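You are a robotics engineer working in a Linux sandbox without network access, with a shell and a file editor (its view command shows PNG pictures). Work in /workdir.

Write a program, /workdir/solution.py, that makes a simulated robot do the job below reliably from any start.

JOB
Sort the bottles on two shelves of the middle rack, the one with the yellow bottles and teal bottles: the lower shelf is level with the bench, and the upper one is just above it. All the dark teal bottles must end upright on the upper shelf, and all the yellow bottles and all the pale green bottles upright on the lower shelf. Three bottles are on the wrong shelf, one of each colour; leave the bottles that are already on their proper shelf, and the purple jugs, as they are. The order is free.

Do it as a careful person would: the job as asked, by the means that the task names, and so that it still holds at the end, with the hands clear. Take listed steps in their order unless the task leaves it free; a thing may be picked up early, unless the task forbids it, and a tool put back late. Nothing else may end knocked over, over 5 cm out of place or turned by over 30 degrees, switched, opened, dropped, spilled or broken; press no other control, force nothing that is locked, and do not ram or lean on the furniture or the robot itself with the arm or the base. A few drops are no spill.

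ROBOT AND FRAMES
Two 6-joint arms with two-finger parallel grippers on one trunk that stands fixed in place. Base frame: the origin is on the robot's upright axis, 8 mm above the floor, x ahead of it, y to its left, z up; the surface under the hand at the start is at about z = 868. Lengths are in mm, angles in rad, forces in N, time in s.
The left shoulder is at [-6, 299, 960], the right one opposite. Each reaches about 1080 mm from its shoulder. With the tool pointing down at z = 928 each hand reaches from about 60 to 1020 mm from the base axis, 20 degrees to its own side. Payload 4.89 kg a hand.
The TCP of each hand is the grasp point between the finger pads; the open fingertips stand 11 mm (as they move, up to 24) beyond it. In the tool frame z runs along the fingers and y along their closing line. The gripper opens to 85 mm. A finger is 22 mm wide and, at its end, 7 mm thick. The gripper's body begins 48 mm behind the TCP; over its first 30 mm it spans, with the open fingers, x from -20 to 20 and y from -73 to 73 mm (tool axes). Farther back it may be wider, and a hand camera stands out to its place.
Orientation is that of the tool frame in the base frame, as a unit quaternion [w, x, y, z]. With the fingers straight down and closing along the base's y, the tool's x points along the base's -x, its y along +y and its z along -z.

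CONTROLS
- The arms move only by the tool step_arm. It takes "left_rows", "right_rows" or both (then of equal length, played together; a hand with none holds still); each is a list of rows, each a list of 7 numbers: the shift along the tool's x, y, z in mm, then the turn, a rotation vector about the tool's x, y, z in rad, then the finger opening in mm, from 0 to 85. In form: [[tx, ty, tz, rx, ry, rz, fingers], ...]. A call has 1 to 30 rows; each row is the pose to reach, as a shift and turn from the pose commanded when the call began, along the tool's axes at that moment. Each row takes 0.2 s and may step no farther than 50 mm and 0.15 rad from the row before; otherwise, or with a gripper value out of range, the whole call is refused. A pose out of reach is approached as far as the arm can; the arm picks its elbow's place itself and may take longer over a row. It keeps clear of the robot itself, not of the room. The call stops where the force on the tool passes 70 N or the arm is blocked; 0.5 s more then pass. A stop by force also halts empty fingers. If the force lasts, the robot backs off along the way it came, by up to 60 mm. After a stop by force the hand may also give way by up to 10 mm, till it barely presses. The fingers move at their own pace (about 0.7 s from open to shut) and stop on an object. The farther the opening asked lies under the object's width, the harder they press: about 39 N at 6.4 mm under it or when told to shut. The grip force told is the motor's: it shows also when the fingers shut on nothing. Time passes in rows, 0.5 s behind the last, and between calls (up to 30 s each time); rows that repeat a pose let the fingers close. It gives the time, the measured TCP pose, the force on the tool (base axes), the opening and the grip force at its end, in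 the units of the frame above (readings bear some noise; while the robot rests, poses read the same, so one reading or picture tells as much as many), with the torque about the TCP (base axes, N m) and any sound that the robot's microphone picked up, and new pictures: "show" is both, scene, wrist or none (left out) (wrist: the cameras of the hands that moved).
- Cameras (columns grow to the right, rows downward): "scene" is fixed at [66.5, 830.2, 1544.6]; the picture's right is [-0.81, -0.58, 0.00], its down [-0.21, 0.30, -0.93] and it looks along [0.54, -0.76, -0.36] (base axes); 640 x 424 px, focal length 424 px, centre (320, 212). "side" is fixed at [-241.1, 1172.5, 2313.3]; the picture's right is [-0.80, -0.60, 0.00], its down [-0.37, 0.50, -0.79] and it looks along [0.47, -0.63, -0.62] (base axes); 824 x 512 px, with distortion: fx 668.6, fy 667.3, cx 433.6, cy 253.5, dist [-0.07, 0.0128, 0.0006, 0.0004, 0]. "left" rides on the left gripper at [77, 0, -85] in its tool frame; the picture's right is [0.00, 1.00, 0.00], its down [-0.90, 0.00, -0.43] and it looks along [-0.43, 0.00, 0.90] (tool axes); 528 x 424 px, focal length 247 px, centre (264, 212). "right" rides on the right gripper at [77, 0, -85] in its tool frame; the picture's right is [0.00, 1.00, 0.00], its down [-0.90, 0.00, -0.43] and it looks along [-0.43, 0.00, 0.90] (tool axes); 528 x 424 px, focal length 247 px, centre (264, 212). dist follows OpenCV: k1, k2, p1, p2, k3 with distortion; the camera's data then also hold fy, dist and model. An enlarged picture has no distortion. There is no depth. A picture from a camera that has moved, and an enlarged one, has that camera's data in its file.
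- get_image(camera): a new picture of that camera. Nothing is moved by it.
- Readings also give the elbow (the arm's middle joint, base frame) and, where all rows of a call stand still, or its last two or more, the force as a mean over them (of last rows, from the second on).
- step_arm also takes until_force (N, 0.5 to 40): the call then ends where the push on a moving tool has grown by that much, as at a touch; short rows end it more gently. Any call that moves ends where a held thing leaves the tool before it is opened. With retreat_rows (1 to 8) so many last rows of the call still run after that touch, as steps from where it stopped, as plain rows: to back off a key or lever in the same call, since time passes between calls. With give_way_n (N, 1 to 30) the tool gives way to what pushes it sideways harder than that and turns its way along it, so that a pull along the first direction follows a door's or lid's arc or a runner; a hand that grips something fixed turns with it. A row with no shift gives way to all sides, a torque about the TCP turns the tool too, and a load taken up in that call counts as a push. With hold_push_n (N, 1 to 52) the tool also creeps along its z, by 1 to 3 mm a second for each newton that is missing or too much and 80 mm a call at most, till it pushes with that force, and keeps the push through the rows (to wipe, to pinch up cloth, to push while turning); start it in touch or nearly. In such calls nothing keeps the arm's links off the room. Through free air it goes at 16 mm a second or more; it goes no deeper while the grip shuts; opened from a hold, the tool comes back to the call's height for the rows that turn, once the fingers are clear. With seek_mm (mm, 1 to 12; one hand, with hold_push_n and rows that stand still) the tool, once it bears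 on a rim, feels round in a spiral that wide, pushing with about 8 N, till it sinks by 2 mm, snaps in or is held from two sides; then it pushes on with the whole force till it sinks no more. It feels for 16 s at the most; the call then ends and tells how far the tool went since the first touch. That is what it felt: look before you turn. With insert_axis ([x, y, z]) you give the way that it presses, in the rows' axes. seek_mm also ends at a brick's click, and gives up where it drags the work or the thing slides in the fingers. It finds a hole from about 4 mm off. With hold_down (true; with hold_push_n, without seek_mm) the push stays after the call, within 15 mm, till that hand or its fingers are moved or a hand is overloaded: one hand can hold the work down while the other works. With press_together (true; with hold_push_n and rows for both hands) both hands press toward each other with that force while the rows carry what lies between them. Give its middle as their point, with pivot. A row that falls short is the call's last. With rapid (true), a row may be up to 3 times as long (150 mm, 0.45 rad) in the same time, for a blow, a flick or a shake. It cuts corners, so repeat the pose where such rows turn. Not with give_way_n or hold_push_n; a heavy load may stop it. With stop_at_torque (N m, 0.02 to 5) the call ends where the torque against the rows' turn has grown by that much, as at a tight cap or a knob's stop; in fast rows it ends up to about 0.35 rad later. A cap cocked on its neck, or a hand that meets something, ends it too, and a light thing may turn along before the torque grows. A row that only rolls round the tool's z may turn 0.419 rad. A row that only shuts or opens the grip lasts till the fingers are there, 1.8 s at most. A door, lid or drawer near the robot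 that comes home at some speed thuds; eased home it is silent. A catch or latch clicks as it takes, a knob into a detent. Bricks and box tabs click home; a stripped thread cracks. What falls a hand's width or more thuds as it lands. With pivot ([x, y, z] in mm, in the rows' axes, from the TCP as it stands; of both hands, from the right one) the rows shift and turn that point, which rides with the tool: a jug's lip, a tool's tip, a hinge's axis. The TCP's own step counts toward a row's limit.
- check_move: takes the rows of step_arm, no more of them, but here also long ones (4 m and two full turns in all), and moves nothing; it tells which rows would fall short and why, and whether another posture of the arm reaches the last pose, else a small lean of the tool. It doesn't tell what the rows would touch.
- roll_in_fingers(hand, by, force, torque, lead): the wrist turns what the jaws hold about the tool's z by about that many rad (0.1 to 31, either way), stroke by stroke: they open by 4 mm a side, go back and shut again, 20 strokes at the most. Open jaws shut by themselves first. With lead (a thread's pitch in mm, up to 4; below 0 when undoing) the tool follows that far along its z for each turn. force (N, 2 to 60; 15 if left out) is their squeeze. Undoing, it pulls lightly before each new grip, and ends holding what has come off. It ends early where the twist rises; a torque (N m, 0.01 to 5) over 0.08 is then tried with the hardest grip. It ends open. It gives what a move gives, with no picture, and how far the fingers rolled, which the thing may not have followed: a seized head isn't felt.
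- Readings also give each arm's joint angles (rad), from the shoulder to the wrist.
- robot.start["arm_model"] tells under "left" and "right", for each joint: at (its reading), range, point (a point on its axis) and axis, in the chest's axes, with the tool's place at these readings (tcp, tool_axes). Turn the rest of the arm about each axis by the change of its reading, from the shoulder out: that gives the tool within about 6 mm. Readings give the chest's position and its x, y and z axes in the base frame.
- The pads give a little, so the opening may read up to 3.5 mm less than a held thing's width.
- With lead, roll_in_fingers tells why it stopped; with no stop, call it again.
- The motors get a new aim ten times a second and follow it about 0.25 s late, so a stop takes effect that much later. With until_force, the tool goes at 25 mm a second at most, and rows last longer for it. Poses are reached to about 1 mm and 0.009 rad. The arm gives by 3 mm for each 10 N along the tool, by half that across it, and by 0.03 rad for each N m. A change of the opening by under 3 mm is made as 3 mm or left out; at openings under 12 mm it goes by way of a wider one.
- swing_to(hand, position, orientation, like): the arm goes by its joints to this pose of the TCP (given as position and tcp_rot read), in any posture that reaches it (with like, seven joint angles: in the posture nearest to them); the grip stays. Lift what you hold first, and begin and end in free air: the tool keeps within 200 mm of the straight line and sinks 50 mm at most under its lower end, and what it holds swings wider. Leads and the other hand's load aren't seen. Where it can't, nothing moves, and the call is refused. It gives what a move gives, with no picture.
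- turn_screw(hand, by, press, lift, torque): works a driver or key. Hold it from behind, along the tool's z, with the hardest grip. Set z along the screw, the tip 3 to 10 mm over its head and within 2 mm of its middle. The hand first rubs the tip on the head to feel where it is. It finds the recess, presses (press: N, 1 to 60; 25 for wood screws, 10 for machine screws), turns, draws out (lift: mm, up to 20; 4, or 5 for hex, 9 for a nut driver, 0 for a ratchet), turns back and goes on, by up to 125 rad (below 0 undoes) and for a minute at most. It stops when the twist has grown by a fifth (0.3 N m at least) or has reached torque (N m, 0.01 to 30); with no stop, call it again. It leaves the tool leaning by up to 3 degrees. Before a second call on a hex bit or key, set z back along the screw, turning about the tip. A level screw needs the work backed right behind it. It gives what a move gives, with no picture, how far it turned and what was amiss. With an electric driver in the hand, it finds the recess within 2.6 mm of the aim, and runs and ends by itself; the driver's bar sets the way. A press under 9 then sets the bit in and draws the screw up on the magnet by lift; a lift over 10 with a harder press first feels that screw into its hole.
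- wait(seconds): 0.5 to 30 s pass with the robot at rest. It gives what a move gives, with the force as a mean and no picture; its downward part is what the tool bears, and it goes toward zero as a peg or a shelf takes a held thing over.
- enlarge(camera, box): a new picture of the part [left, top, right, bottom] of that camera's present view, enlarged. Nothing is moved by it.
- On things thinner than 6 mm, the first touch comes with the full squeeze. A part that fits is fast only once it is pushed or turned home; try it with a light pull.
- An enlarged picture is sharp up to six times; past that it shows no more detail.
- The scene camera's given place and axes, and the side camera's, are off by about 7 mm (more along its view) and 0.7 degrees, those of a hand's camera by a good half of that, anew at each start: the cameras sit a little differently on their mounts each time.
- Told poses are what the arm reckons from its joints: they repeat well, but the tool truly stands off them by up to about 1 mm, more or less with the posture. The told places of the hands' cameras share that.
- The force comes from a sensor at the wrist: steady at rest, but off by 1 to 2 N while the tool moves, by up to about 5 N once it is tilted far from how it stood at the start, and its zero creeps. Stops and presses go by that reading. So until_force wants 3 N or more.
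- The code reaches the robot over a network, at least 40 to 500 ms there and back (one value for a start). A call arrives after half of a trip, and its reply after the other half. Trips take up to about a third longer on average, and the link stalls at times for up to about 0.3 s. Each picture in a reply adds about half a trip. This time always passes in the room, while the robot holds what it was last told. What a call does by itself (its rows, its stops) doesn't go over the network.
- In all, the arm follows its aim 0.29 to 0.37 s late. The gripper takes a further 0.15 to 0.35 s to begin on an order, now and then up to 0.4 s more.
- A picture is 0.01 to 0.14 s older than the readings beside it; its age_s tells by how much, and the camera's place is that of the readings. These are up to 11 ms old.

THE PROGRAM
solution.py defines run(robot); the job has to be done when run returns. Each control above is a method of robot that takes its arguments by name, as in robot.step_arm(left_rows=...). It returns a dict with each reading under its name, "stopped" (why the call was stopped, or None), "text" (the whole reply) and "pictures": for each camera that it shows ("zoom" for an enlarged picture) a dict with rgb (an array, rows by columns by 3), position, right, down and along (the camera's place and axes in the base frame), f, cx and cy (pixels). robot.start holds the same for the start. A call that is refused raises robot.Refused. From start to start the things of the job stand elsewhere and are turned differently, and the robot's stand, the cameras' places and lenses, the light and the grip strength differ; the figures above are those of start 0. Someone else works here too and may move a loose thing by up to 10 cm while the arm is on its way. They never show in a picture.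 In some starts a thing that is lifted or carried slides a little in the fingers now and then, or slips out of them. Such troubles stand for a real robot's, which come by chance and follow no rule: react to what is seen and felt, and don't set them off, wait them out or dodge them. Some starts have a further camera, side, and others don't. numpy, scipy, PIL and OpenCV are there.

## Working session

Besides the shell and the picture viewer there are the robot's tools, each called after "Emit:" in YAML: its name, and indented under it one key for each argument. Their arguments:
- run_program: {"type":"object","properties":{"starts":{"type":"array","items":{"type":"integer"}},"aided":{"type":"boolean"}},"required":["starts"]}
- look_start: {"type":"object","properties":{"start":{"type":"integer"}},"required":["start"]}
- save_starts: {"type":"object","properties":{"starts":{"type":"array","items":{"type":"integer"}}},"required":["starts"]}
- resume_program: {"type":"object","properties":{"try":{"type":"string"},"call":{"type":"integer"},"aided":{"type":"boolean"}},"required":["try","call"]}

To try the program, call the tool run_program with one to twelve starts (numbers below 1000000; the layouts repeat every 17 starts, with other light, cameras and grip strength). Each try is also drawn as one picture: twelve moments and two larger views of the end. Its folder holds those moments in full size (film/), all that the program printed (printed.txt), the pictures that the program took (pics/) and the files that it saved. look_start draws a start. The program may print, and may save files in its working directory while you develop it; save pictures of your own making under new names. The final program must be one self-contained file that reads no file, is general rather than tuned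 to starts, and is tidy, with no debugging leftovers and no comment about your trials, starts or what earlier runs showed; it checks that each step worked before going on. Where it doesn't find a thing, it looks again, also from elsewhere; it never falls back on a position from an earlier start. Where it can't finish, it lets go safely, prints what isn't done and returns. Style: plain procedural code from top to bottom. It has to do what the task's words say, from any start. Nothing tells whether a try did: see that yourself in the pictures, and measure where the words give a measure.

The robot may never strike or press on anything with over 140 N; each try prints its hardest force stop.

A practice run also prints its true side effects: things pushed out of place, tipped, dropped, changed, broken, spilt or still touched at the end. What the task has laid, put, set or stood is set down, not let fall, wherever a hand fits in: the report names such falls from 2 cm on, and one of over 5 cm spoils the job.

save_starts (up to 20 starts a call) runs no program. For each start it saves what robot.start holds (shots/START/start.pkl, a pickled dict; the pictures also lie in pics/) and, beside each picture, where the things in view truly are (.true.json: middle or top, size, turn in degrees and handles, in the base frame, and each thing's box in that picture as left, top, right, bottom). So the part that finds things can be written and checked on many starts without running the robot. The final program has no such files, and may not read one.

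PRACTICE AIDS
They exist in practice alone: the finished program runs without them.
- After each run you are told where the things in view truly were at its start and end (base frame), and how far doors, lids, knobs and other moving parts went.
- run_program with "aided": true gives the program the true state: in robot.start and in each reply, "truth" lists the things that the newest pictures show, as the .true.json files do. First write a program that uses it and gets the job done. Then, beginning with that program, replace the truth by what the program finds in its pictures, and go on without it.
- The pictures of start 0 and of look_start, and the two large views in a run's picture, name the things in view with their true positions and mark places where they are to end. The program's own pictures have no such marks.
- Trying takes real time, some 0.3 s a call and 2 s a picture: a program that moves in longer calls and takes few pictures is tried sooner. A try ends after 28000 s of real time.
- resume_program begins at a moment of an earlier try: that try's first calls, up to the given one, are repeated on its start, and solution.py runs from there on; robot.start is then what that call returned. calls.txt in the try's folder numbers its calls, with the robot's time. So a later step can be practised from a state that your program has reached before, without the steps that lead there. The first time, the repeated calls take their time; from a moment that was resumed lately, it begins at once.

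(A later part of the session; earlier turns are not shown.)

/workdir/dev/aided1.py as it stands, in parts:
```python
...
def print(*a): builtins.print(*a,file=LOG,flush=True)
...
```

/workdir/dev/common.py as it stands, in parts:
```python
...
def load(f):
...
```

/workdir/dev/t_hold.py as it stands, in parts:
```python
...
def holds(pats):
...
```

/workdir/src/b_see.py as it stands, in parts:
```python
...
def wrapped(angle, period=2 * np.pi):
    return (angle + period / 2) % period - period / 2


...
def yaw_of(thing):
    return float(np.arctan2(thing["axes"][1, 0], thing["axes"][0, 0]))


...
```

```bash
cd /workdir && cat > /tmp/h.py <<'EOF'
__name__='x'
exec(open('/workdir/dev/t_hold.py').read())
for c in holds(sys.argv[1:]):
    _,v,T,tcp,tool,w=c[0]; f0=tool.T@(T['foot']-tcp)
    S=np.array([(tool.T@(T['foot']-tcp)-f0)[0] for _,v,T,tcp,tool,w in c]); W=np.array([x[5] for x in c]); A=np.array([np.degrees(wrapped(yaw_of(T)-np.arctan2(tool[1,2],tool[0,2]),np.pi)) for _,v,T,tcp,tool,w in c])
    if S.min()<-4 or T['kind']=='yellow' and W[0]>45: print(c[0][0],S[1:].round().astype(int),W.round().astype(int),A.round().astype(int))
EOF
python3 /tmp/h.py 'runs/01[23]*' 'runs/009*' 'runs/007_start3'
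```

```text
007_start3:yellow:76 [-18 -18 -19 -20 -18] [49 46 46 44 44 44] [13  7  7  5  5  5]
009_start15:teal:127 [-1 -1 -5 -5] [51 50 50 47 47] [8 6 6 1 1]
009_start15:yellow:183 [ 0  0 -1 -6] [44 44 44 43 43] [3 3 3 1 1]
009_start3:teal:177 [-1 -1 -8 -8] [47 47 47 46 46] [2 2 2 0 0]
009_start3:yellow:241 [1 1 0 1] [49 48 48 46 46] [16 16 16 10 11]
009_start9:yellow:70 [ 0  0 -1 -1] [68 68 68 68 68] [-80 -80 -80 -82 -82]
012_start0:green:76 [-2 -6  1  1] [60 61 62 59 59] [40 39 37 34 34]
012_start0:teal:181 [ 0 -4 -7 -7] [47 47 46 46 46] [2 2 0 0 0]
012_start0:yellow:238 [ 0 -6 -6 -6] [43 43 42 42 42] [2 2 0 0 0]
012_start11:teal:178 [-19 -20 -49 -50 -50] [47 46 46 43 43 43] [-2  0  0 -2 -3 -3]
012_start11:yellow:235 [ 0 -1 -4 -4 -5] [43 43 43 42 42 42] [3 3 3 1 1 1]
012_start13:yellow:212 [0 1 0 0] [59 59 59 59 59] [-35 -34 -35 -35 -35]
012_start16:yellow:203 [ 0  0 -1 -1] [47 47 47 47 47] [16 16 16 15 15]
012_start18:yellow:214 [-1 -1 -1 -1] [68 68 68 68 68] [80 80 80 81 81]
012_start19:yellow:201 [-1 -1 -4 -4] [67 67 67 67 67] [-86 -86 -86 -87 -87]
012_start21:teal:170 [  0   0 -12 -12] [46 46 46 46 46] [1 1 1 0 0]
012_start21:yellow:224 [ 0 -1  0 -1] [67 67 67 67 67] [-64 -64 -64 -63 -63]
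012_start22:yellow:74 [ 0 -1  0  0] [68 68 68 68 68] [-84 -84 -84 -84 -84]
012_start23:yellow:198 [-1  0 -1 -1] [46 46 46 46 46] [-11 -12 -11 -12 -11]
012_start24:teal:172 [-20 -20 -24 -37 -37 -37] [47 46 46 46 45 45 45] [1 0 0 0 0 0 0]
012_start24:yellow:229 [ 0  0  0 -2] [48 48 48 45 45] [14 14 15  5  5]
012_start25:yellow:108 [-1  0  0 -3] [68 68 68 68 67] [-83 -83 -82 -82 -86]
012_start25:teal:154 [ 0  0 -4 -5] [46 46 46 46 46] [0 0 1 0 0]
012_start27:yellow:202 [  0   1 -10 -10 -15] [43 43 43 43 43 43] [-1 -1 -1  0  0  0]
013_start17:yellow:246 [1 0 1 1] [46 46 46 46 46] [8 8 8 7 8]
013_start20:teal:195 [-1 -1 -7 -8] [48 48 48 47 47] [2 1 1 1 0]
013_start20:yellow:255 [ 0  0 -3 -4] [68 68 68 65 65] [68 68 68 57 55]
013_start26:yellow:161 [ 0  0 -1  0] [49 49 49 48 48] [-16 -15 -15 -16 -15]
013_start29:yellow:237 [ 0  0 -1  0] [68 68 68 68 68] [-77 -78 -77 -78 -77]
013_start30:teal:184 [-1 -1 -1 -5] [47 47 47 47 46] [2 2 2 1 0]
013_start30:yellow:241 [-20 -20 -21 -20 -20] [60 43 43 43 43 43] [-26  -3  -2  -2  -3  -3]
013_start31:teal:115 [-19 -20 -19 -19 -26] [47 46 46 46 46 46] [ 1  0 -1  0 -1  0]
013_start33:yellow:232 [-1 -1  0  0] [50 50 50 50 50] [18 17 18 18 18]
013_start33:yellow:276 [ 0  0 -1 -1] [46 46 46 46 46] [8 8 8 7 7]
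013_start34:yellow:220 [1 0 0 0] [46 46 46 46 46] [6 6 6 5 6]
013_start35:yellow:189 [-1  0  0 -1] [67 67 67 67 67] [86 86 86 86 86]
013_start36:yellow:155 [0 0 0 0] [67 67 67 67 67] [-86 -86 -86 -86 -86]
```

```bash
cd /workdir && cat > dev/moved.py <<'EOF'
import pickle,glob,sys,numpy as np
N=['bathroom cleaner bottle','toilet cleaner bottle','bleach bottle','sponge','measuring jug']
n=0
for d in sorted(sum([glob.glob(a) for a in sys.argv[1:]],[])):
    sh=pickle.load(open(d+'/shots.pkl','rb')); n+=1
    for name in N:
        last=None
        for x in sh:
            t=[t for t in x['truth'] if t['name']==name][:1]
            if not t: continue
            c=np.array(t[0]['centre']); near=np.linalg.norm(c-x['tcp'])<115
            if last is not None and np.linalg.norm(c-last[0])>12 and not near and not last[1]: print(d,name,x['t'],c-last[0])
            last=(c,near)
print(n,'runs')
EOF
python3 dev/moved.py 'runs/009*' 'runs/01[23]*'; du -sh runs; df -h . | tail -n 1
```

```text
30 runs
2.5G	runs
/dev/vda        252G  4.3G   77G   6% /
```

```bash
cd /workdir && ls && wc -l src/* dev/* && cat build.sh && cat src/a_head.py src/b_see.py
```

```text
__pycache__
build.sh
dev
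pics
runs
shots
solution.py
src
start0
truth.py
   29 src/a_head.py
  317 src/b_see.py
  101 src/c_arm.py
  186 src/d_plan.py
  334 src/e_job.py
  110 dev/aided1.py
   12 dev/an.py
   41 dev/base0.py
   12 dev/col.py
   27 dev/common.py
   53 dev/debug.py
    8 dev/mont.py
   14 dev/moved.py
   20 dev/probe.py
   18 dev/rect.py
    8 dev/show.py
   18 dev/slides.py
   37 dev/stats.py
   16 dev/t_close.py
   40 dev/t_fit.py
    8 dev/t_front.py
   33 dev/t_front2.py
   15 dev/t_hist.py
   40 dev/t_hold.py
   23 dev/t_map.py
   12 dev/t_pad.py
   42 dev/t_plan.py
   13 dev/t_rf.py
   10 dev/t_survey.py
   23 dev/t_sv2.py
 1620 total
#!/bin/sh
cd /workdir; cat src/*.py > solution.py; for f in "$@"; do cat dev/$f.py >> solution.py; done; python3 -m py_compile solution.py
"""Sorts the bottles of the middle rack: teal ones up, yellow and pale green ones down.

The hands work level, with their cameras on top. Bottles are found by fitting their outlines
to colour-classified pictures taken from several places. Lengths are in mm, angles in rad.
"""
import cv2
import numpy as np
from scipy.spatial.transform import Rotation

UP = np.array([0.0, 0.0, 1.0])
SIDE = {"left": 1, "right": -1}

LOWER, UPPER = 0, 1
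PROPER_SHELF = {"green": LOWER, "yellow": LOWER, "teal": UPPER}
ROUGH_BENCH_Z = 873.0
SHELF_PITCH = 374.0
SHELF_LIP = 35.0
HEADROOM = 300.0        # from a shelf up to the price cards that hang from the next one

OPEN, SHUT = 85.0, 0.0
FAST, CARRY, SLOW = 240.0, 200.0, 100.0         # top speeds, mm/s
GRIP_HEIGHT = {"green": 114.0, "yellow": 120.0, "teal": 88.0}
COLLAR = np.array([21.0, 0.0, 184.0])           # the teal bottle's round neck, from its foot
LIFT = 20.0
LOOSE = 32.0            # a bottle that has slid this far in the fingers is put back and taken anew
BACK_ROW = 220.0        # depth in the rack from which the stock at the back stands
OUTSIDE = -95.0         # depth in the rack at which a hand and its bottle are clear of the shelves

HAND_LENGTH, WRIST_RISE, WRIST_OFFSET, ARM_LENGTH = 242.0, 100.0, 134.0, 817.0

# ---------------------------------------------------------------- what the things look like

GREY, UNSEEN, DARK, WHITE, BROWN, BEIGE, YELLOW, LIME, LEAF, MINT, SHEEN, TEAL, PURPLE = range(13)

# Colour, and its ranges of hue (degrees), saturation and brightness, as logs against the room's grey.
COLOUR_RULES = [
    (DARK, (0, 360), (0.0, 0.12), (-9.0, 0.1)),
    (WHITE, (25, 75), (0.07, 0.33), (0.6, 9.0)),
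    (BROWN, (0, 27), (0.19, 0.8), (-0.8, 9.0)),
    (BEIGE, (27, 54), (0.24, 0.55), (0.0, 9.0)),
    (YELLOW, (27, 54), (0.55, 9.0), (0.0, 9.0)),
    (LIME, (54, 68), (0.35, 9.0), (-0.2, 9.0)),
    (LEAF, (68, 88), (0.3, 9.0), (-0.6, 9.0)),
    (MINT, (88, 152), (0.09, 0.4), (0.1, 9.0)),
    (SHEEN, (152, 196), (0.17, 0.4), (-0.6, 9.0)),
    (TEAL, (160, 195), (0.36, 9.0), (-1.0, 9.0)),
    (PURPLE, (243, 315), (0.06, 0.32), (0.2, 9.0)),
]

# How much a colour speaks for a part of a thing; other colours speak against it.
PART_COLOURS = {
    "yellow": {YELLOW: 1, LIME: 0.5, LEAF: 0, BEIGE: -0.5},
    "lime label": {YELLOW: 0.6, LIME: 1, LEAF: 1, BEIGE: 0, WHITE: 0, GREY: -0.5},
    "brown cap": {BROWN: 1.5, BEIGE: 0},
    "teal": {TEAL: 1.3, SHEEN: 0.3, MINT: 0},
    "teal label": {TEAL: 1.3, SHEEN: 0, MINT: 0.7, LEAF: 0, BROWN: 0, WHITE: 0, BEIGE: 0.2},
    "beige cap": {BEIGE: 1.5, WHITE: -0.3},
    "green": {MINT: 1, SHEEN: 0},
    "white label": {WHITE: 0.8, MINT: 0, BEIGE: 0, GREY: -0.4, DARK: -0.8},
    "black cap": {DARK: 0.5, GREY: 0},
    "purple": {PURPLE: 1.2},
    "purple label": {PURPLE: 1.2, WHITE: 0.5, BEIGE: 0.5, LIME: 0, LEAF: 0.5, GREY: -0.5, DARK: -0.5},
    "green cap": {LEAF: 1.5, LIME: 0.5},
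}
PARTS = [None, *PART_COLOURS]
GAIN = np.array([[0 if part is None or colour == UNSEEN else PART_COLOURS[part].get(colour, -1)
                  for colour in range(PURPLE + 1)] for part in PARTS], np.float32)

# Cross sections from the foot up: height, shift along the long side, half length, half
# thickness, and the part that ends there.
SECTIONS = {
    "yellow": [(0, 0, 32, 18, None), (8, 0, 37.5, 23, "yellow"), (55, 0, 34, 21.5, "yellow"),
               (130, 0, 34, 21.5, "yellow"), (172, 0, 37, 22.5, "yellow"), (193, 0, 35.5, 21.5, "yellow"),
               (208, 0, 20, 18.5, "yellow"), (209, 0, 18, 18, "brown cap"), (243, 0, 16, 16, "brown cap")],
    "teal": [(0, 0, 37, 18, None), (8, 0, 42, 22.5, "teal label"), (70, 0, 46.5, 24.5, "teal label"),
             (120, 2, 45, 22.5, "teal label"), (150, 15.5, 31, 19, "teal"), (162, 21, 23, 17.5, "teal"),
             (174, 21, 16.5, 16.5, "teal"), (190, 21, 16, 16, "beige cap"), (191, 21, 10, 9, "beige cap"),
             (212, 7, 5, 5, "beige cap")],
    "green": [(0, 0, 29, 29, None), (7, 0, 35, 35, "green"), (22, 0, 35, 35, "green"),
              (81, 0, 35, 35, "white label"), (98, 0, 34.5, 34.5, "green"), (114, 0, 29, 29, "green"),
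              (133, 0, 34, 34, "green"), (156, 0, 32.5, 32.5, "green"), (173, 0, 26, 26, "green"),
              (186, 0, 15, 15, "green"), (206, 0, 14.5, 14.5, "black cap")],
    "jug": [(0, 0, 48, 23, None), (22, 0, 58.5, 29, "purple"), (170, 0, 58.5, 29, "purple label"),
            (198, 0, 56, 28, "purple"), (215, 4, 42, 23, "purple"), (226, 6, 16.5, 16.5, "purple"),
            (253, 6, 16, 16, "green cap")],
}


def ring(height, shift, length, thickness):
    """Points round a cross section: a circle, or a rounded oblong where the section is flat."""
    angle = np.linspace(0, 2 * np.pi, 24, endpoint=False)
    unit = np.c_[np.cos(angle), np.sin(angle)]
    unit = np.sign(unit) * np.abs(unit) ** max(0.66, thickness / length)
    return np.c_[shift + length * unit[:, 0], thickness * unit[:, 1], np.full(len(angle), height)]


RINGS = {kind: np.array([ring(*section[:4]) for section in sections]) for kind, sections in SECTIONS.items()}

# The labels on the yellow bottle's two flat faces, in upright strips; they tell how it is turned.
LABEL_STRIPS = np.array([[ring(height, 0, 34, 21.5)[first + step] for height, step in ((161, 0), (161, 3), (41, 3), (41, 0))]
                         for first in (3, 6, 15, 18)]) * [0.93, 1, 1]


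# ---------------------------------------------------------------- geometry

def turned(yaw, pitch=0.0, roll=0.0):
    return Rotation.from_euler("ZYX", [yaw, pitch, roll]).as_matrix()


def heading(yaw):
    return np.stack([np.cos(yaw), np.sin(yaw), 0 * yaw], axis=-1)


def wrapped(angle, period=2 * np.pi):
    return (angle + period / 2) % period - period / 2


def apart(a, b):
    """Distance between two points, as seen from above."""
    return float(np.hypot(a[0] - b[0], a[1] - b[1]))


def yaw_of(thing):
    return float(np.arctan2(thing["axes"][1, 0], thing["axes"][0, 0]))


def surface_points(thing):
    return RINGS[thing["kind"]] @ thing["axes"].T + thing["foot"]


# ---------------------------------------------------------------- reading pictures

# Outline of one half of the open gripper in its own camera, in focal lengths from the picture's centre.
GRIPPER_OUTLINE = np.array([[0, 0.66], [0.44, 0.66], [0.44, 0.48], [0.33, 0.36], [0.33, 0.14], [0.47, 0.14],
                            [0.65, 0.39], [2, 0.46], [2, 2], [0, 2]])


def make_view(picture, near=()):
    """A hand camera's picture with each pixel's colour named. Near things don't count toward the room's grey."""
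    view = {"position": np.array(picture["position"], float), "f": picture["f"],
            "axes": np.array([picture["right"], picture["down"], picture["along"]], float),
            "centre": np.array([picture["cx"], picture["cy"]]) - 0.5,
            "colours": np.full(picture["rgb"].shape[:2], GREY, np.uint8)}
    colours = view["colours"]
    room = without(view, near, 25)["colours"] != UNSEEN
    red, green, blue = cv2.split(np.log(cv2.GaussianBlur(picture["rgb"].astype(np.float32), (0, 0), 0.9) + 6))
    channels = red - (green + blue) / 2, 0.866 * (green - blue), np.maximum(np.maximum(red, green), blue)
    warm, fresh, bright = (channel - np.median(channel[room]) for channel in channels)
    measures = np.degrees(np.arctan2(fresh, warm)) % 360, np.hypot(warm, fresh), bright
    for colour, *ranges in COLOUR_RULES:
        fits = [(value >= low) & (value <= high) for value, (low, high) in zip(measures, ranges)]
        colours[np.all(fits, axis=0)] = colour
    for side in (1, -1):
        cv2.fillPoly(colours, [np.int32(GRIPPER_OUTLINE * [side, 1] * view["f"] + view["centre"])], UNSEEN)
    view["bright"] = bright
    return view


def project(view, points):
    local = (points - view["position"]) @ view["axes"].T
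    return local[..., :2] / np.maximum(local[..., 2:], 10.0) * view["f"] + view["centre"]


def sample(image, pixels, outside):
    column, row = np.rint(pixels[..., 0]).astype(int), np.rint(pixels[..., 1]).astype(int)
    height, width = image.shape
    inside = (column >= 0) & (column < width) & (row >= 0) & (row < height)
    return np.where(inside, image[row.clip(0, height - 1), column.clip(0, width - 1)], outside)


def draw(view, thing):
    """The window of the picture that the thing covers, and which of its parts shows at each pixel."""
    pixels = project(view, surface_points(thing))
    size = view["colours"].shape[::-1]
    low = np.clip(np.floor(pixels.min(axis=(0, 1))), 0, size).astype(int)
    high = np.clip(np.ceil(pixels.max(axis=(0, 1))) + 1, 0, size).astype(int)
    parts = np.zeros((high - low)[::-1], np.uint8)
    if parts.size:
        corners = np.int32((pixels - low) * 16)
        for index, section in enumerate(SECTIONS[thing["kind"]][1:]):
            hull = cv2.convexHull(corners[index:index + 2].reshape(-1, 2))
            cv2.fillConvexPoly(parts, hull, PARTS.index(section[4]), cv2.LINE_8, 4)
        if thing["kind"] == "yellow":
            for strip in np.int32((project(view, LABEL_STRIPS @ thing["axes"].T + thing["foot"]) - low) * 16):
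                if cv2.contourArea(strip, oriented=True) > 0:
                    cv2.fillConvexPoly(parts, strip, PARTS.index("lime label"), cv2.LINE_8, 4)
    return (slice(low[1], high[1]), slice(low[0], high[0])), parts


def without(view, things, margin=3):
    """The view with these things' pixels left out."""
    covered = np.zeros_like(view["colours"])
    for thing in things:
        window, parts = draw(view, thing)
        covered[window] |= parts
    covered = cv2.dilate(covered, np.ones((margin, margin), np.uint8))
    return {**view, "colours": np.where(covered > 0, UNSEEN, view["colours"]).astype(np.uint8)}


def evidence(views, thing):
    """For each view, the pixels that speak for the thing less those against it, and the pixels seen of it."""
    counts = []
    for view in views:
        window, parts = draw(view, thing)
        colours = view["colours"][window]
        counts.append((GAIN[parts, colours].sum(), np.count_nonzero((parts > 0) & (colours != UNSEEN))))
    return np.array(counts, float).T


def climb(score, steps, halvings):
    """Pattern search from zero along the given steps; returns the best offset and its score."""
    steps = np.array(steps, float)
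    best = np.zeros(steps.shape[1])
    most = score(best)
    for _ in range(halvings):
        for _ in range(8):
            before = most
            for step in steps:
                for trial in (best + step, best - step):
                    value = score(trial)
                    if value > most:
                        best, most = trial, value
                        break
            if most == before:
                break
        steps = steps / 2
    return best, most


def rated(views, thing):
    """The thing with its match (1 is perfect) and the area in mm^2 that supports it in an average view."""
    support, seen = evidence(views, thing)
    middle = thing["foot"] + 100 * thing["axes"][:, 2]
    pixel = np.array([(middle - view["position"]) @ view["axes"][2] / view["f"] for view in views])
    return {**thing, "match": support.sum() / max(seen.sum(), 1), "area": np.mean(support * pixel ** 2)}


def fit_standing(views, guess, halvings=4, free_height=True):
    """The place and turn near the guess at which an upright thing best fits the views."""
    def moved(thing, offset):
        return {**thing, "foot": thing["foot"] + offset[:3], "axes": turned(yaw_of(thing) + offset[3])}

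    def improved(thing, scale, rounds):
        offset, most = climb(lambda o: evidence(views, moved(thing, o))[0].sum(), np.array(steps) * scale, rounds)
        return most, moved(thing, offset)

    ray = guess["foot"] + 100 * UP - np.mean([view["position"] for view in views], axis=0)
    ray = ray / np.linalg.norm(ray) * [1, 1, free_height]
    steps = [[-8 * ray[1], 8 * ray[0], 0, 0], [*(20 * ray), 0]]
    if free_height:
        steps.append([0, 0, 6, 0])
    if guess["kind"] != "green":
        steps.append([0, 0, 0, 0.3])
    starts = {"green": [0], "jug": [0, 1.57], "yellow": [0, 0.8, 1.57, 2.4], "teal": np.arange(6) * 1.05}
    rough = [improved(moved(guess, np.array([0, 0, 0, yaw])), 1, 2) for yaw in starts[guess["kind"]]]
    best = max(rough, key=lambda pair: pair[0])[1]
    return rated(views, improved(best, 0.5, halvings - 1)[1])


def cutout(kind, yaw):
    """Points spread evenly over a thing's outline as it faces the robot, and the part at each."""
    sections = SECTIONS[kind]
    heights = [section[0] for section in sections]
    across = (RINGS[kind] @ turned(yaw).T)[..., 1]
    points, parts = [], []
    for count, z in enumerate(np.arange(6, heights[-1], 14)):
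        low, high = np.interp(z, heights, across.min(axis=1)), np.interp(z, heights, across.max(axis=1))
        for y in np.arange(-72 + 9 * (count % 2), 72, 18):
            if low < y < high:
                points.append([0, y, z])
                parts.append(PARTS.index(sections[np.searchsorted(heights, z)][4]))
    return np.array(points, np.float32), np.array(parts)


def find_standing(views, z, kinds, low, high, known=()):
    """All things of these kinds that stand at about height z between two corners, the clearest first."""
    grid = np.mgrid[low[0]:high[0]:18, low[1]:high[1]:12].reshape(2, -1).T
    grid = np.c_[grid, np.full(len(grid), z)]
    yaws = {"green": [0], "jug": [1.57], "yellow": [0, 1.57], "teal": [0, 1.57, -1.57]}
    searches = [{"kind": kind, "yaw": yaw, "feet": grid, "cutout": cutout(kind, yaw)}
                for kind in kinds for yaw in yaws[kind]]
    views = [without(view, known) for view in views]
    found = []
    for _ in range(30):
        most, guess = 5.0, None
        for search in searches:
            points, parts = search["cutout"]
            points = search["feet"][:, None] + points
            scores = np.mean([GAIN[parts, sample(view["colours"], project(view, points), UNSEEN)].sum(axis=1)
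                              for view in views], axis=0)
            if scores.size and scores.max() > most:
                most = scores.max()
                guess = {"kind": search["kind"], "foot": search["feet"][scores.argmax()],
                         "axes": turned(search["yaw"])}
            search["feet"] = search["feet"][scores > -0.3 * len(parts)]
        if guess is None:
            break
        thing = fit_standing(views, guess, 3)
        if thing["match"] > 0.35 and thing["area"] > 1000 and abs(thing["foot"][2] - z) < 30:
            found.append(thing)
            views = [without(view, [thing]) for view in views]
        for search in searches:
            if search["kind"] == guess["kind"]:
                search["feet"] = search["feet"][np.linalg.norm(search["feet"] - guess["foot"], axis=1) > 40]
    return found


def mount_error(views, tcp, tool):
    """How far the camera sits from its told place, in tool axes, by the bright edges of the open fingers.

    The views are of one hand; tcp and tool give its pose in the last of them.
    """
    def contrast(offsets, reach):
        lengthwise = [(y, z) for z in np.linspace(-23, 6, 10) for y in (44.5 + reach, 49.5 - reach)]
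        beside = [(y, z) for z in np.linspace(-23, 6, 10) for y in (44.5 - reach, 49.5 + reach)]
        on = lengthwise + [(y, -26.5 + reach) for y in (46, 47, 48)] + [(47, 8 - 2 * reach)] * 3
        off = beside + [(y, -26.5 - reach) for y in (46, 47, 48)] + [(47, 8 + 2 * reach)] * 3
        points = np.array([[[11, side * y, z] for side in (1, -1) for y, z in spots] for spots in (on, off)])
        pixels = project(views[-1], (points - offsets[..., None, None, :]) @ tool.T + tcp)
        values = sample(bright, (pixels + 0.5) * 4 - 0.5, 0.0).mean(axis=-1)
        return values[..., 0] - values[..., 1]

    bright = cv2.resize(np.mean([view["bright"] for view in views], axis=0), None, fx=4, fy=4)
    offsets = np.mgrid[-14:14.1, -14:14.1, -14:14.1].reshape(3, -1).T
    rough = offsets[contrast(offsets, 1.2).argmax()]
    steps = 0.5 * np.array([[1, 0, 0], [0, 1, 0], [0, 0, 1], [-1, 0, 1]])
    fine, most = climb(lambda offset: contrast(rough + offset, 0.5), steps, 3)
    return rough + fine if most > 0.15 else np.zeros(3)


def find_front(views, heights, things):
    """The rack's front: where it crosses the base's x axis and how it is turned, by the shelves' edges."""
    lines = [heights[LOWER], heights[UPPER], heights[UPPER] - SHELF_LIP]
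    feet = np.array([thing["foot"] for thing in things])
    ys = np.linspace(feet[:, 1].min(), feet[:, 1].max(), 60)
    edges = [cv2.Sobel(view["bright"], cv2.CV_32F, 0, 1).clip(-1, 1) * (without(view, things, 7)["colours"] != UNSEEN)
             for view in views]
    best = (-1.0, None, None)
    for yaw in np.arange(-0.3, 0.3, 0.006):
        xs = np.quantile(feet[:, 0] + feet[:, 1] * np.tan(yaw), 0.2) - np.arange(24, 110, 2.0)
        points = np.stack(np.broadcast_arrays(xs[:, None] - ys * np.tan(yaw), ys, 0.0), axis=-1)
        scores = sum(np.max([np.abs(sample(edge, project(view, points + (z + slack) * UP), 0.0).mean(axis=1))
                             for slack in (-3, 0, 3)], axis=0) ** 0.5
                     for view, edge in zip(views, edges) for z in lines)
        best = max(best, (scores.max(), xs[scores.argmax()], yaw))
    return best[1], best[2]
```

```bash
cd /workdir && cat src/c_arm.py src/d_plan.py
```

```text
# ---------------------------------------------------------------- moving the arms

def level(yaw, pitch=0.0):
    """Tool axes with the fingers along yaw, dipped by pitch, and the camera on top."""
    return turned(yaw, pitch) @ np.array([[0.0, 0.0, 1.0], [0.0, -1.0, 0.0], [1.0, 0.0, 0.0]])


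def pose(rig, hand):
    w, x, y, z = rig["now"][hand + "_tcp_rot"]
    return np.array(rig["now"][hand + "_position"], float), Rotation.from_quat([x, y, z, w]).as_matrix()


def width(rig, hand):
    return rig["now"][hand + "_grip_width"]


def is_holding(rig, hand):
    return rig["grip"][hand] == SHUT and width(rig, hand) > 15


def glide(rig, hand, position, tool, speed=FAST, **options):
    """One straight move with a soft start and end; returns why it was stopped, if it was."""
    start, axes = pose(rig, hand)
    shift = axes.T @ (position - start)
    turn = Rotation.from_matrix(axes.T @ tool).as_rotvec()
    length = max(np.linalg.norm(shift), 340 * np.linalg.norm(turn))
    count = int(np.ceil(1.5 * length / (0.2 * speed))) + 1
    if count > 30:
        halfway = axes @ Rotation.from_rotvec(turn / 2).as_matrix()
        return (glide(rig, hand, (start + position) / 2, halfway, speed, **options)
                or glide(rig, hand, position, tool, speed, **options))
    time = np.arange(1, count + 1) / count
    rows = np.c_[np.outer(time ** 2 * (3 - 2 * time), np.r_[shift, turn]), np.full(count, rig["grip"][hand])]
    rig["now"] = rig["robot"].step_arm(**{hand + "_rows": rows.tolist()}, **options)
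    return rig["now"]["stopped"]


def move(rig, hand, position, tool, speed=FAST, tolerance=4.0):
    """A straight move that has to arrive."""
    for _ in range(3):
        stopped = glide(rig, hand, position, tool, speed)
        if stopped:
            raise RuntimeError(stopped)
        if np.linalg.norm(pose(rig, hand)[0] - position) < tolerance:
            return
    raise RuntimeError(f"the {hand} hand fell short of its aim")


def set_grip(rig, hand, opening):
    if rig["grip"][hand] != opening:
        rig["grip"][hand] = float(opening)
        rig["now"] = rig["robot"].step_arm(**{hand + "_rows": [[0.0] * 6 + [float(opening)]]})


def look(rig, hand, near=()):
    picture = dict(rig["robot"].get_image(camera=hand)["pictures"][hand])
    picture["position"] = picture["position"] + pose(rig, hand)[1] @ rig["mount"][hand]
    return make_view(picture, near)


def tool_at(rig, hand, joints):
    """The TCP and tool axes at these joint angles."""
    model = rig["model"][hand]
    turn, shift = np.eye(3), np.array(rig["now"]["chest position"], float)
    for axis, point, zero, angle in zip(model["axis"], model["point"], model["at"], joints):
        joint = Rotation.from_rotvec(np.array(axis) * (angle - zero)).as_matrix()
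        shift = shift + turn @ (point - joint @ point)
        turn = turn @ joint
    return turn @ model["tcp"] + shift, turn @ np.transpose(model["tool_axes"])


def swing(rig, hand, goal):
    """Goes to a posture by the joints, in stages, so that the tool stays in the free air over the bench."""
    start = np.array(rig["now"][hand + "_joint angles"])
    for share in (1 / 3, 2 / 3, 1):
        joints = start + share * (np.array(goal) - start)
        position, tool = tool_at(rig, hand, joints)
        rig["now"] = rig["robot"].swing_to(hand=hand, position=position.tolist(), like=joints.tolist(),
                                           orientation=np.roll(Rotation.from_matrix(tool).as_quat(), 1).tolist())
        if np.abs(rig["now"][hand + "_joint angles"] - joints).max() > 0.2:
            raise RuntimeError(f"the {hand} wrist did not turn over")


def level_hands(rig):
    """Draws both hands back, and turns their wrists over so that they point at the rack."""
    for hand, side in SIDE.items():
        move(rig, hand, np.array([380.0, side * 300.0, 1400.0]), np.diag([-1.0, 1.0, -1.0]), tolerance=30)
    for hand in SIDE:
        swing(rig, hand, [0.0, -0.5, 0.0, 1.7, -0.37, -1.57, 0.0])


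def park(rig, hand):
    place = np.array([440.0, SIDE[hand] * 540.0, 1400.0])
    if np.linalg.norm(pose(rig, hand)[0] - place) > 40:
        move(rig, hand, place, level(SIDE[hand] * 0.6), tolerance=40)


def make_way_for(rig, hand):
    park(rig, "right" if hand == "left" else "left")


# ---------------------------------------------------------------- planning

def depth_of(rack, points):
    """How far behind the shelves' front edge."""
    return (points - rack["origin"]) @ heading(rack["yaw"])


def along_of(rack, points):
    """How far to the left along the shelves' front edge."""
    return (points - rack["origin"]) @ heading(rack["yaw"] + np.pi / 2)


def rack_point(rack, depth, along, z):
    return rack["origin"] + turned(rack["yaw"]) @ [depth, along, z]


def shelf_of(rack, point):
    return UPPER if point[2] > rack["z"][UPPER] - 40 else LOWER


def way_out(rack, tcp, yaw, least=0.0):
    """The place outside the rack straight behind a hand."""
    back = np.maximum((depth_of(rack, tcp) - OUTSIDE) / np.cos(yaw - rack["yaw"]), least)
    return tcp - heading(yaw) * back[..., None]


def is_sorted(rack, thing):
    return (shelf_of(rack, thing["foot"]) == PROPER_SHELF[thing["kind"]] and thing["axes"][2, 2] > 0.95
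            and depth_of(rack, thing["foot"]) > 40)


def is_among(things, thing):
    return any(other is thing for other in things)


def all_but(things, thing):
    return [other for other in things if other is not thing]


def footprint(thing):
    """Circles (x, y, radius) that cover the thing as seen from above."""
    sections = SECTIONS[thing["kind"]]
    if thing["axes"][2, 2] > 0.95:
        sections = [max(sections, key=lambda section: section[2])]
    return [[*(thing["foot"] + thing["axes"] @ [shift + end * (length - thickness), 0, z])[:2], thickness + 2]
            for z, shift, length, thickness, _ in sections for end in (-1, 1)]


def breadth(thing, yaws):
    """The thing's width at its grip height between fingers that point along each of the yaws."""
    heights = np.array([section[0] for section in SECTIONS[thing["kind"]]])
    points = surface_points(thing)[np.abs(heights - GRIP_HEIGHT[thing["kind"]]) <= 30].reshape(-1, 3)
    return np.ptp(points[:, :2] @ np.array([-np.sin(yaws), np.cos(yaws)]), axis=0)


def wrist_frame(rig, hand, tcp, along):
    """The wrist's middle, its up and outward directions, and the arm's spare reach, for a hand along this line.

    The reach is also used up near the shoulder, far across the trunk, and with the wrist bent sharply.
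    """
    base = np.add(rig["model"][hand]["point"][0], rig["now"]["chest position"])
    wrist = tcp - HAND_LENGTH * along
    x, y = wrist[..., 0] - base[0], wrist[..., 1] - base[1]
    plane = np.arctan2(y, x) + SIDE[hand] * np.arcsin(np.minimum(WRIST_OFFSET / np.hypot(x, y), 1))
    left = heading(plane + np.pi / 2)
    up = np.cross(along, left)
    up = up / np.linalg.norm(up, axis=-1, keepdims=True)
    outward = SIDE[hand] * left
    stretch = np.linalg.norm(wrist + WRIST_RISE * up + WRIST_OFFSET * outward - base, axis=-1)
    bend = SIDE[hand] * (np.arctan2(along[..., 1], along[..., 0]) - plane)
    angle = np.min([1.35 - 0.8 * along[..., 2] - bend, 1.65 + bend, 1.05 + SIDE[hand] * plane], axis=0)
    return wrist, up, outward, np.min([ARM_LENGTH - stretch, stretch - 225, 400 * angle], axis=0)


def ease(rig, rack, things, hand, tcps, yaws, pitch, opening, load=0.0):
    """How comfortably a hand gets straight in to each TCP (rows) at each yaw (columns).

    It is 0 at best, and minus infinity where the arm does not reach or would touch something.
    """
    tcps = np.reshape(tcps, (-1, 1, 3))
    ahead = heading(yaws)
    left = np.cross(UP, ahead)
    along = np.cos(pitch) * ahead - np.sin(pitch) * UP
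    wrist, up, outward, spare = wrist_frame(rig, hand, tcps, along)
    spare = np.minimum(spare, wrist_frame(rig, hand, way_out(rack, tcps, yaws, 110) + 2 * LIFT * UP, along)[3])
    half = np.reshape(opening, (-1, 1)) / 2
    finger = [(-8, half + 4, 6), (15, half + 5, 9), (40, half + 18, 13), (80, 54, 14)]
    balls = [(tcps - back * along + side * out * left, radius) for back, out, radius in finger for side in (1, -1)]
    balls += [(tcps - back * along, 42) for back in (110, 170, 250)] + [(tcps + 0 * along, load)]
    balls += [(wrist + WRIST_RISE * up + out * outward, radius) for out, radius in ((0, 55), (80, 44), (145, 44))]
    shelf = shelf_of(rack, tcps[0, 0])
    circles = np.reshape([circle for thing in things if shelf_of(rack, thing["foot"]) == shelf
                          for circle in footprint(thing)], (-1, 3))
    room = np.full(spare.shape, np.inf)
    for centre, radius in balls:
        offset = circles[:, :2] - centre[..., None, :2]
        before = np.maximum((offset * ahead[:, None, :2]).sum(axis=-1), 0)
        beside = (offset * left[:, None, :2]).sum(axis=-1)
        to_things = np.min(np.hypot(before, beside) - circles[:, 2], axis=-1, initial=np.inf)
        height = centre[..., 2] - rack["z"][shelf]
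        to_shelves = np.maximum(-depth_of(rack, centre) - 12, np.minimum(height, HEADROOM - LIFT - height))
        to_bench = centre[..., 2] - rack["z"][LOWER] - 15
        room = np.minimum(room, np.min([to_things, to_shelves, to_bench], axis=0) - radius)
    comfort = (-80 * np.exp(-room / 18) - 40 * np.exp(-np.maximum(spare, 0) / 20)
               - 25 * (yaws - rack["yaw"]) ** 2 - 40 * abs(pitch))
    return np.where((room > 3) & (spare > 4), comfort, -np.inf)


def best_move(rig, rack, things, thing, shelf, pitches, wished):
    """The most comfortable way for one hand to stand the thing on a shelf, near one of the wished places."""
    kind, others = thing["kind"], all_but(things, thing)
    rise = GRIP_HEIGHT[kind] * UP
    yaws = rack["yaw"] + np.linspace(-0.75, 0.75, 31)
    openings = np.minimum(breadth(thing, yaws) + 26, OPEN)
    askew = np.abs(wrapped(yaws - yaw_of(thing), np.pi))
    must_turn = (askew > 0.2) & (kind == "teal")
    openings[must_turn] = 75.0
    awkward = {"green": 0 * askew, "yellow": np.minimum(60 * askew ** 2, 6 + 120 * (np.pi / 2 - askew) ** 2),
               "teal": np.where(must_turn, 30 + 5 * askew, 300 * askew ** 2)}[kind]
    spots = np.array([rack_point(rack, depth, along, rack["z"][shelf]) for depth in (70, 95, 130)
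                      for along in np.arange(*rack["span"], 15)])
    remote = 0.03 * np.min([np.linalg.norm((spots - place)[:, :2], axis=1) for place in wished], axis=0)
    remote = remote + 0.1 * np.abs(depth_of(rack, spots) - 85)
    best = None
    for hand in SIDE:
        for pitch in pitches:
            picks = ease(rig, rack, others, hand, thing["foot"] + rise, yaws, pitch, openings)[0] - awkward
            pick = picks.argmax()
            if np.isinf(picks[pick]):
                continue
            places = ease(rig, rack, others, hand, spots + rise, yaws[1::2], pitch, openings[pick] + 12, 58)
            places = places - remote[:, None]
            spot, place = np.unravel_index(places.argmax(), places.shape)
            worth = picks[pick] + places[spot, place]
            if np.isfinite(worth) and (best is None or worth > best["worth"]):
                best = {"worth": worth, "thing": thing, "hand": hand, "pitch": pitch, "yaw": yaws[pick],
                        "opening": openings[pick], "must_turn": must_turn[pick],
                        "spot": spots[spot], "spot_yaw": yaws[1::2][place]}
    return best


def best_order(rig, rack, things, strays):
    """The worth and the moves of the most comfortable order in which to sort the strays."""
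    best = (-1000.0 * len(strays), [])
    for thing in strays:
        fellows = [other["foot"] for other in things if other["kind"] == thing["kind"] and is_sorted(rack, other)]
        plan = best_move(rig, rack, things, thing, PROPER_SHELF[thing["kind"]], (0.0, -0.12),
                         fellows or [thing["foot"]])
        if plan:
            placed = {**thing, "foot": plan["spot"], "axes": turned(plan["spot_yaw"] - plan["yaw"]) @ thing["axes"]}
            worth, rest = best_order(rig, rack, all_but(things, thing) + [placed], all_but(strays, thing))
            if worth + plan["worth"] > best[0]:
                best = (worth + plan["worth"], [plan] + rest)
    return best


def next_move(rig, rack, strays):
    """The next move: to a bottle's proper shelf, or else to a handier place on the shelf where it is."""
    plans = best_order(rig, rack, rack["things"], strays)[1]
    for thing in strays:
        if not any(plans):
            handy = rack_point(rack, 0, np.sign(thing["foot"][1]) * 120, 0)
            plans = [best_move(rig, rack, rack["things"], thing, shelf_of(rack, thing["foot"]),
                               (0.0, -0.15, -0.3, -0.45), [handy])]
    return plans[0] if plans else None


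def best_turn(rig, rack, thing, wanted):
    """The hand, its pitch and its two yaws that turn a teal bottle by its neck, as far as wanted if they can."""
    yaws = rack["yaw"] + np.linspace(-0.9, 0.9, 37)
    neck = thing["foot"] + thing["axes"] @ COLLAR
    pitch = -0.17
    options = []
    for hand in SIDE:
        comfort = ease(rig, rack, all_but(rack["things"], thing), hand,
                       [neck, thing["foot"] + turned(wanted) @ (neck - thing["foot"])], yaws, pitch, 70.0).min(axis=0)
        for start, end in np.ndindex(len(yaws), len(yaws)):
            worst = comfort[min(start, end):max(start, end) + 1].min()
            left_over = abs(wanted - yaws[end] + yaws[start])
            if np.isfinite(worst) and left_over < abs(wanted) - 0.1:
                options.append((worst - 150 * left_over, hand, pitch, yaws[start], yaws[end]))
    if not options:
        raise RuntimeError("there is no room to turn the teal bottle")
    return max(options)[1:]
```

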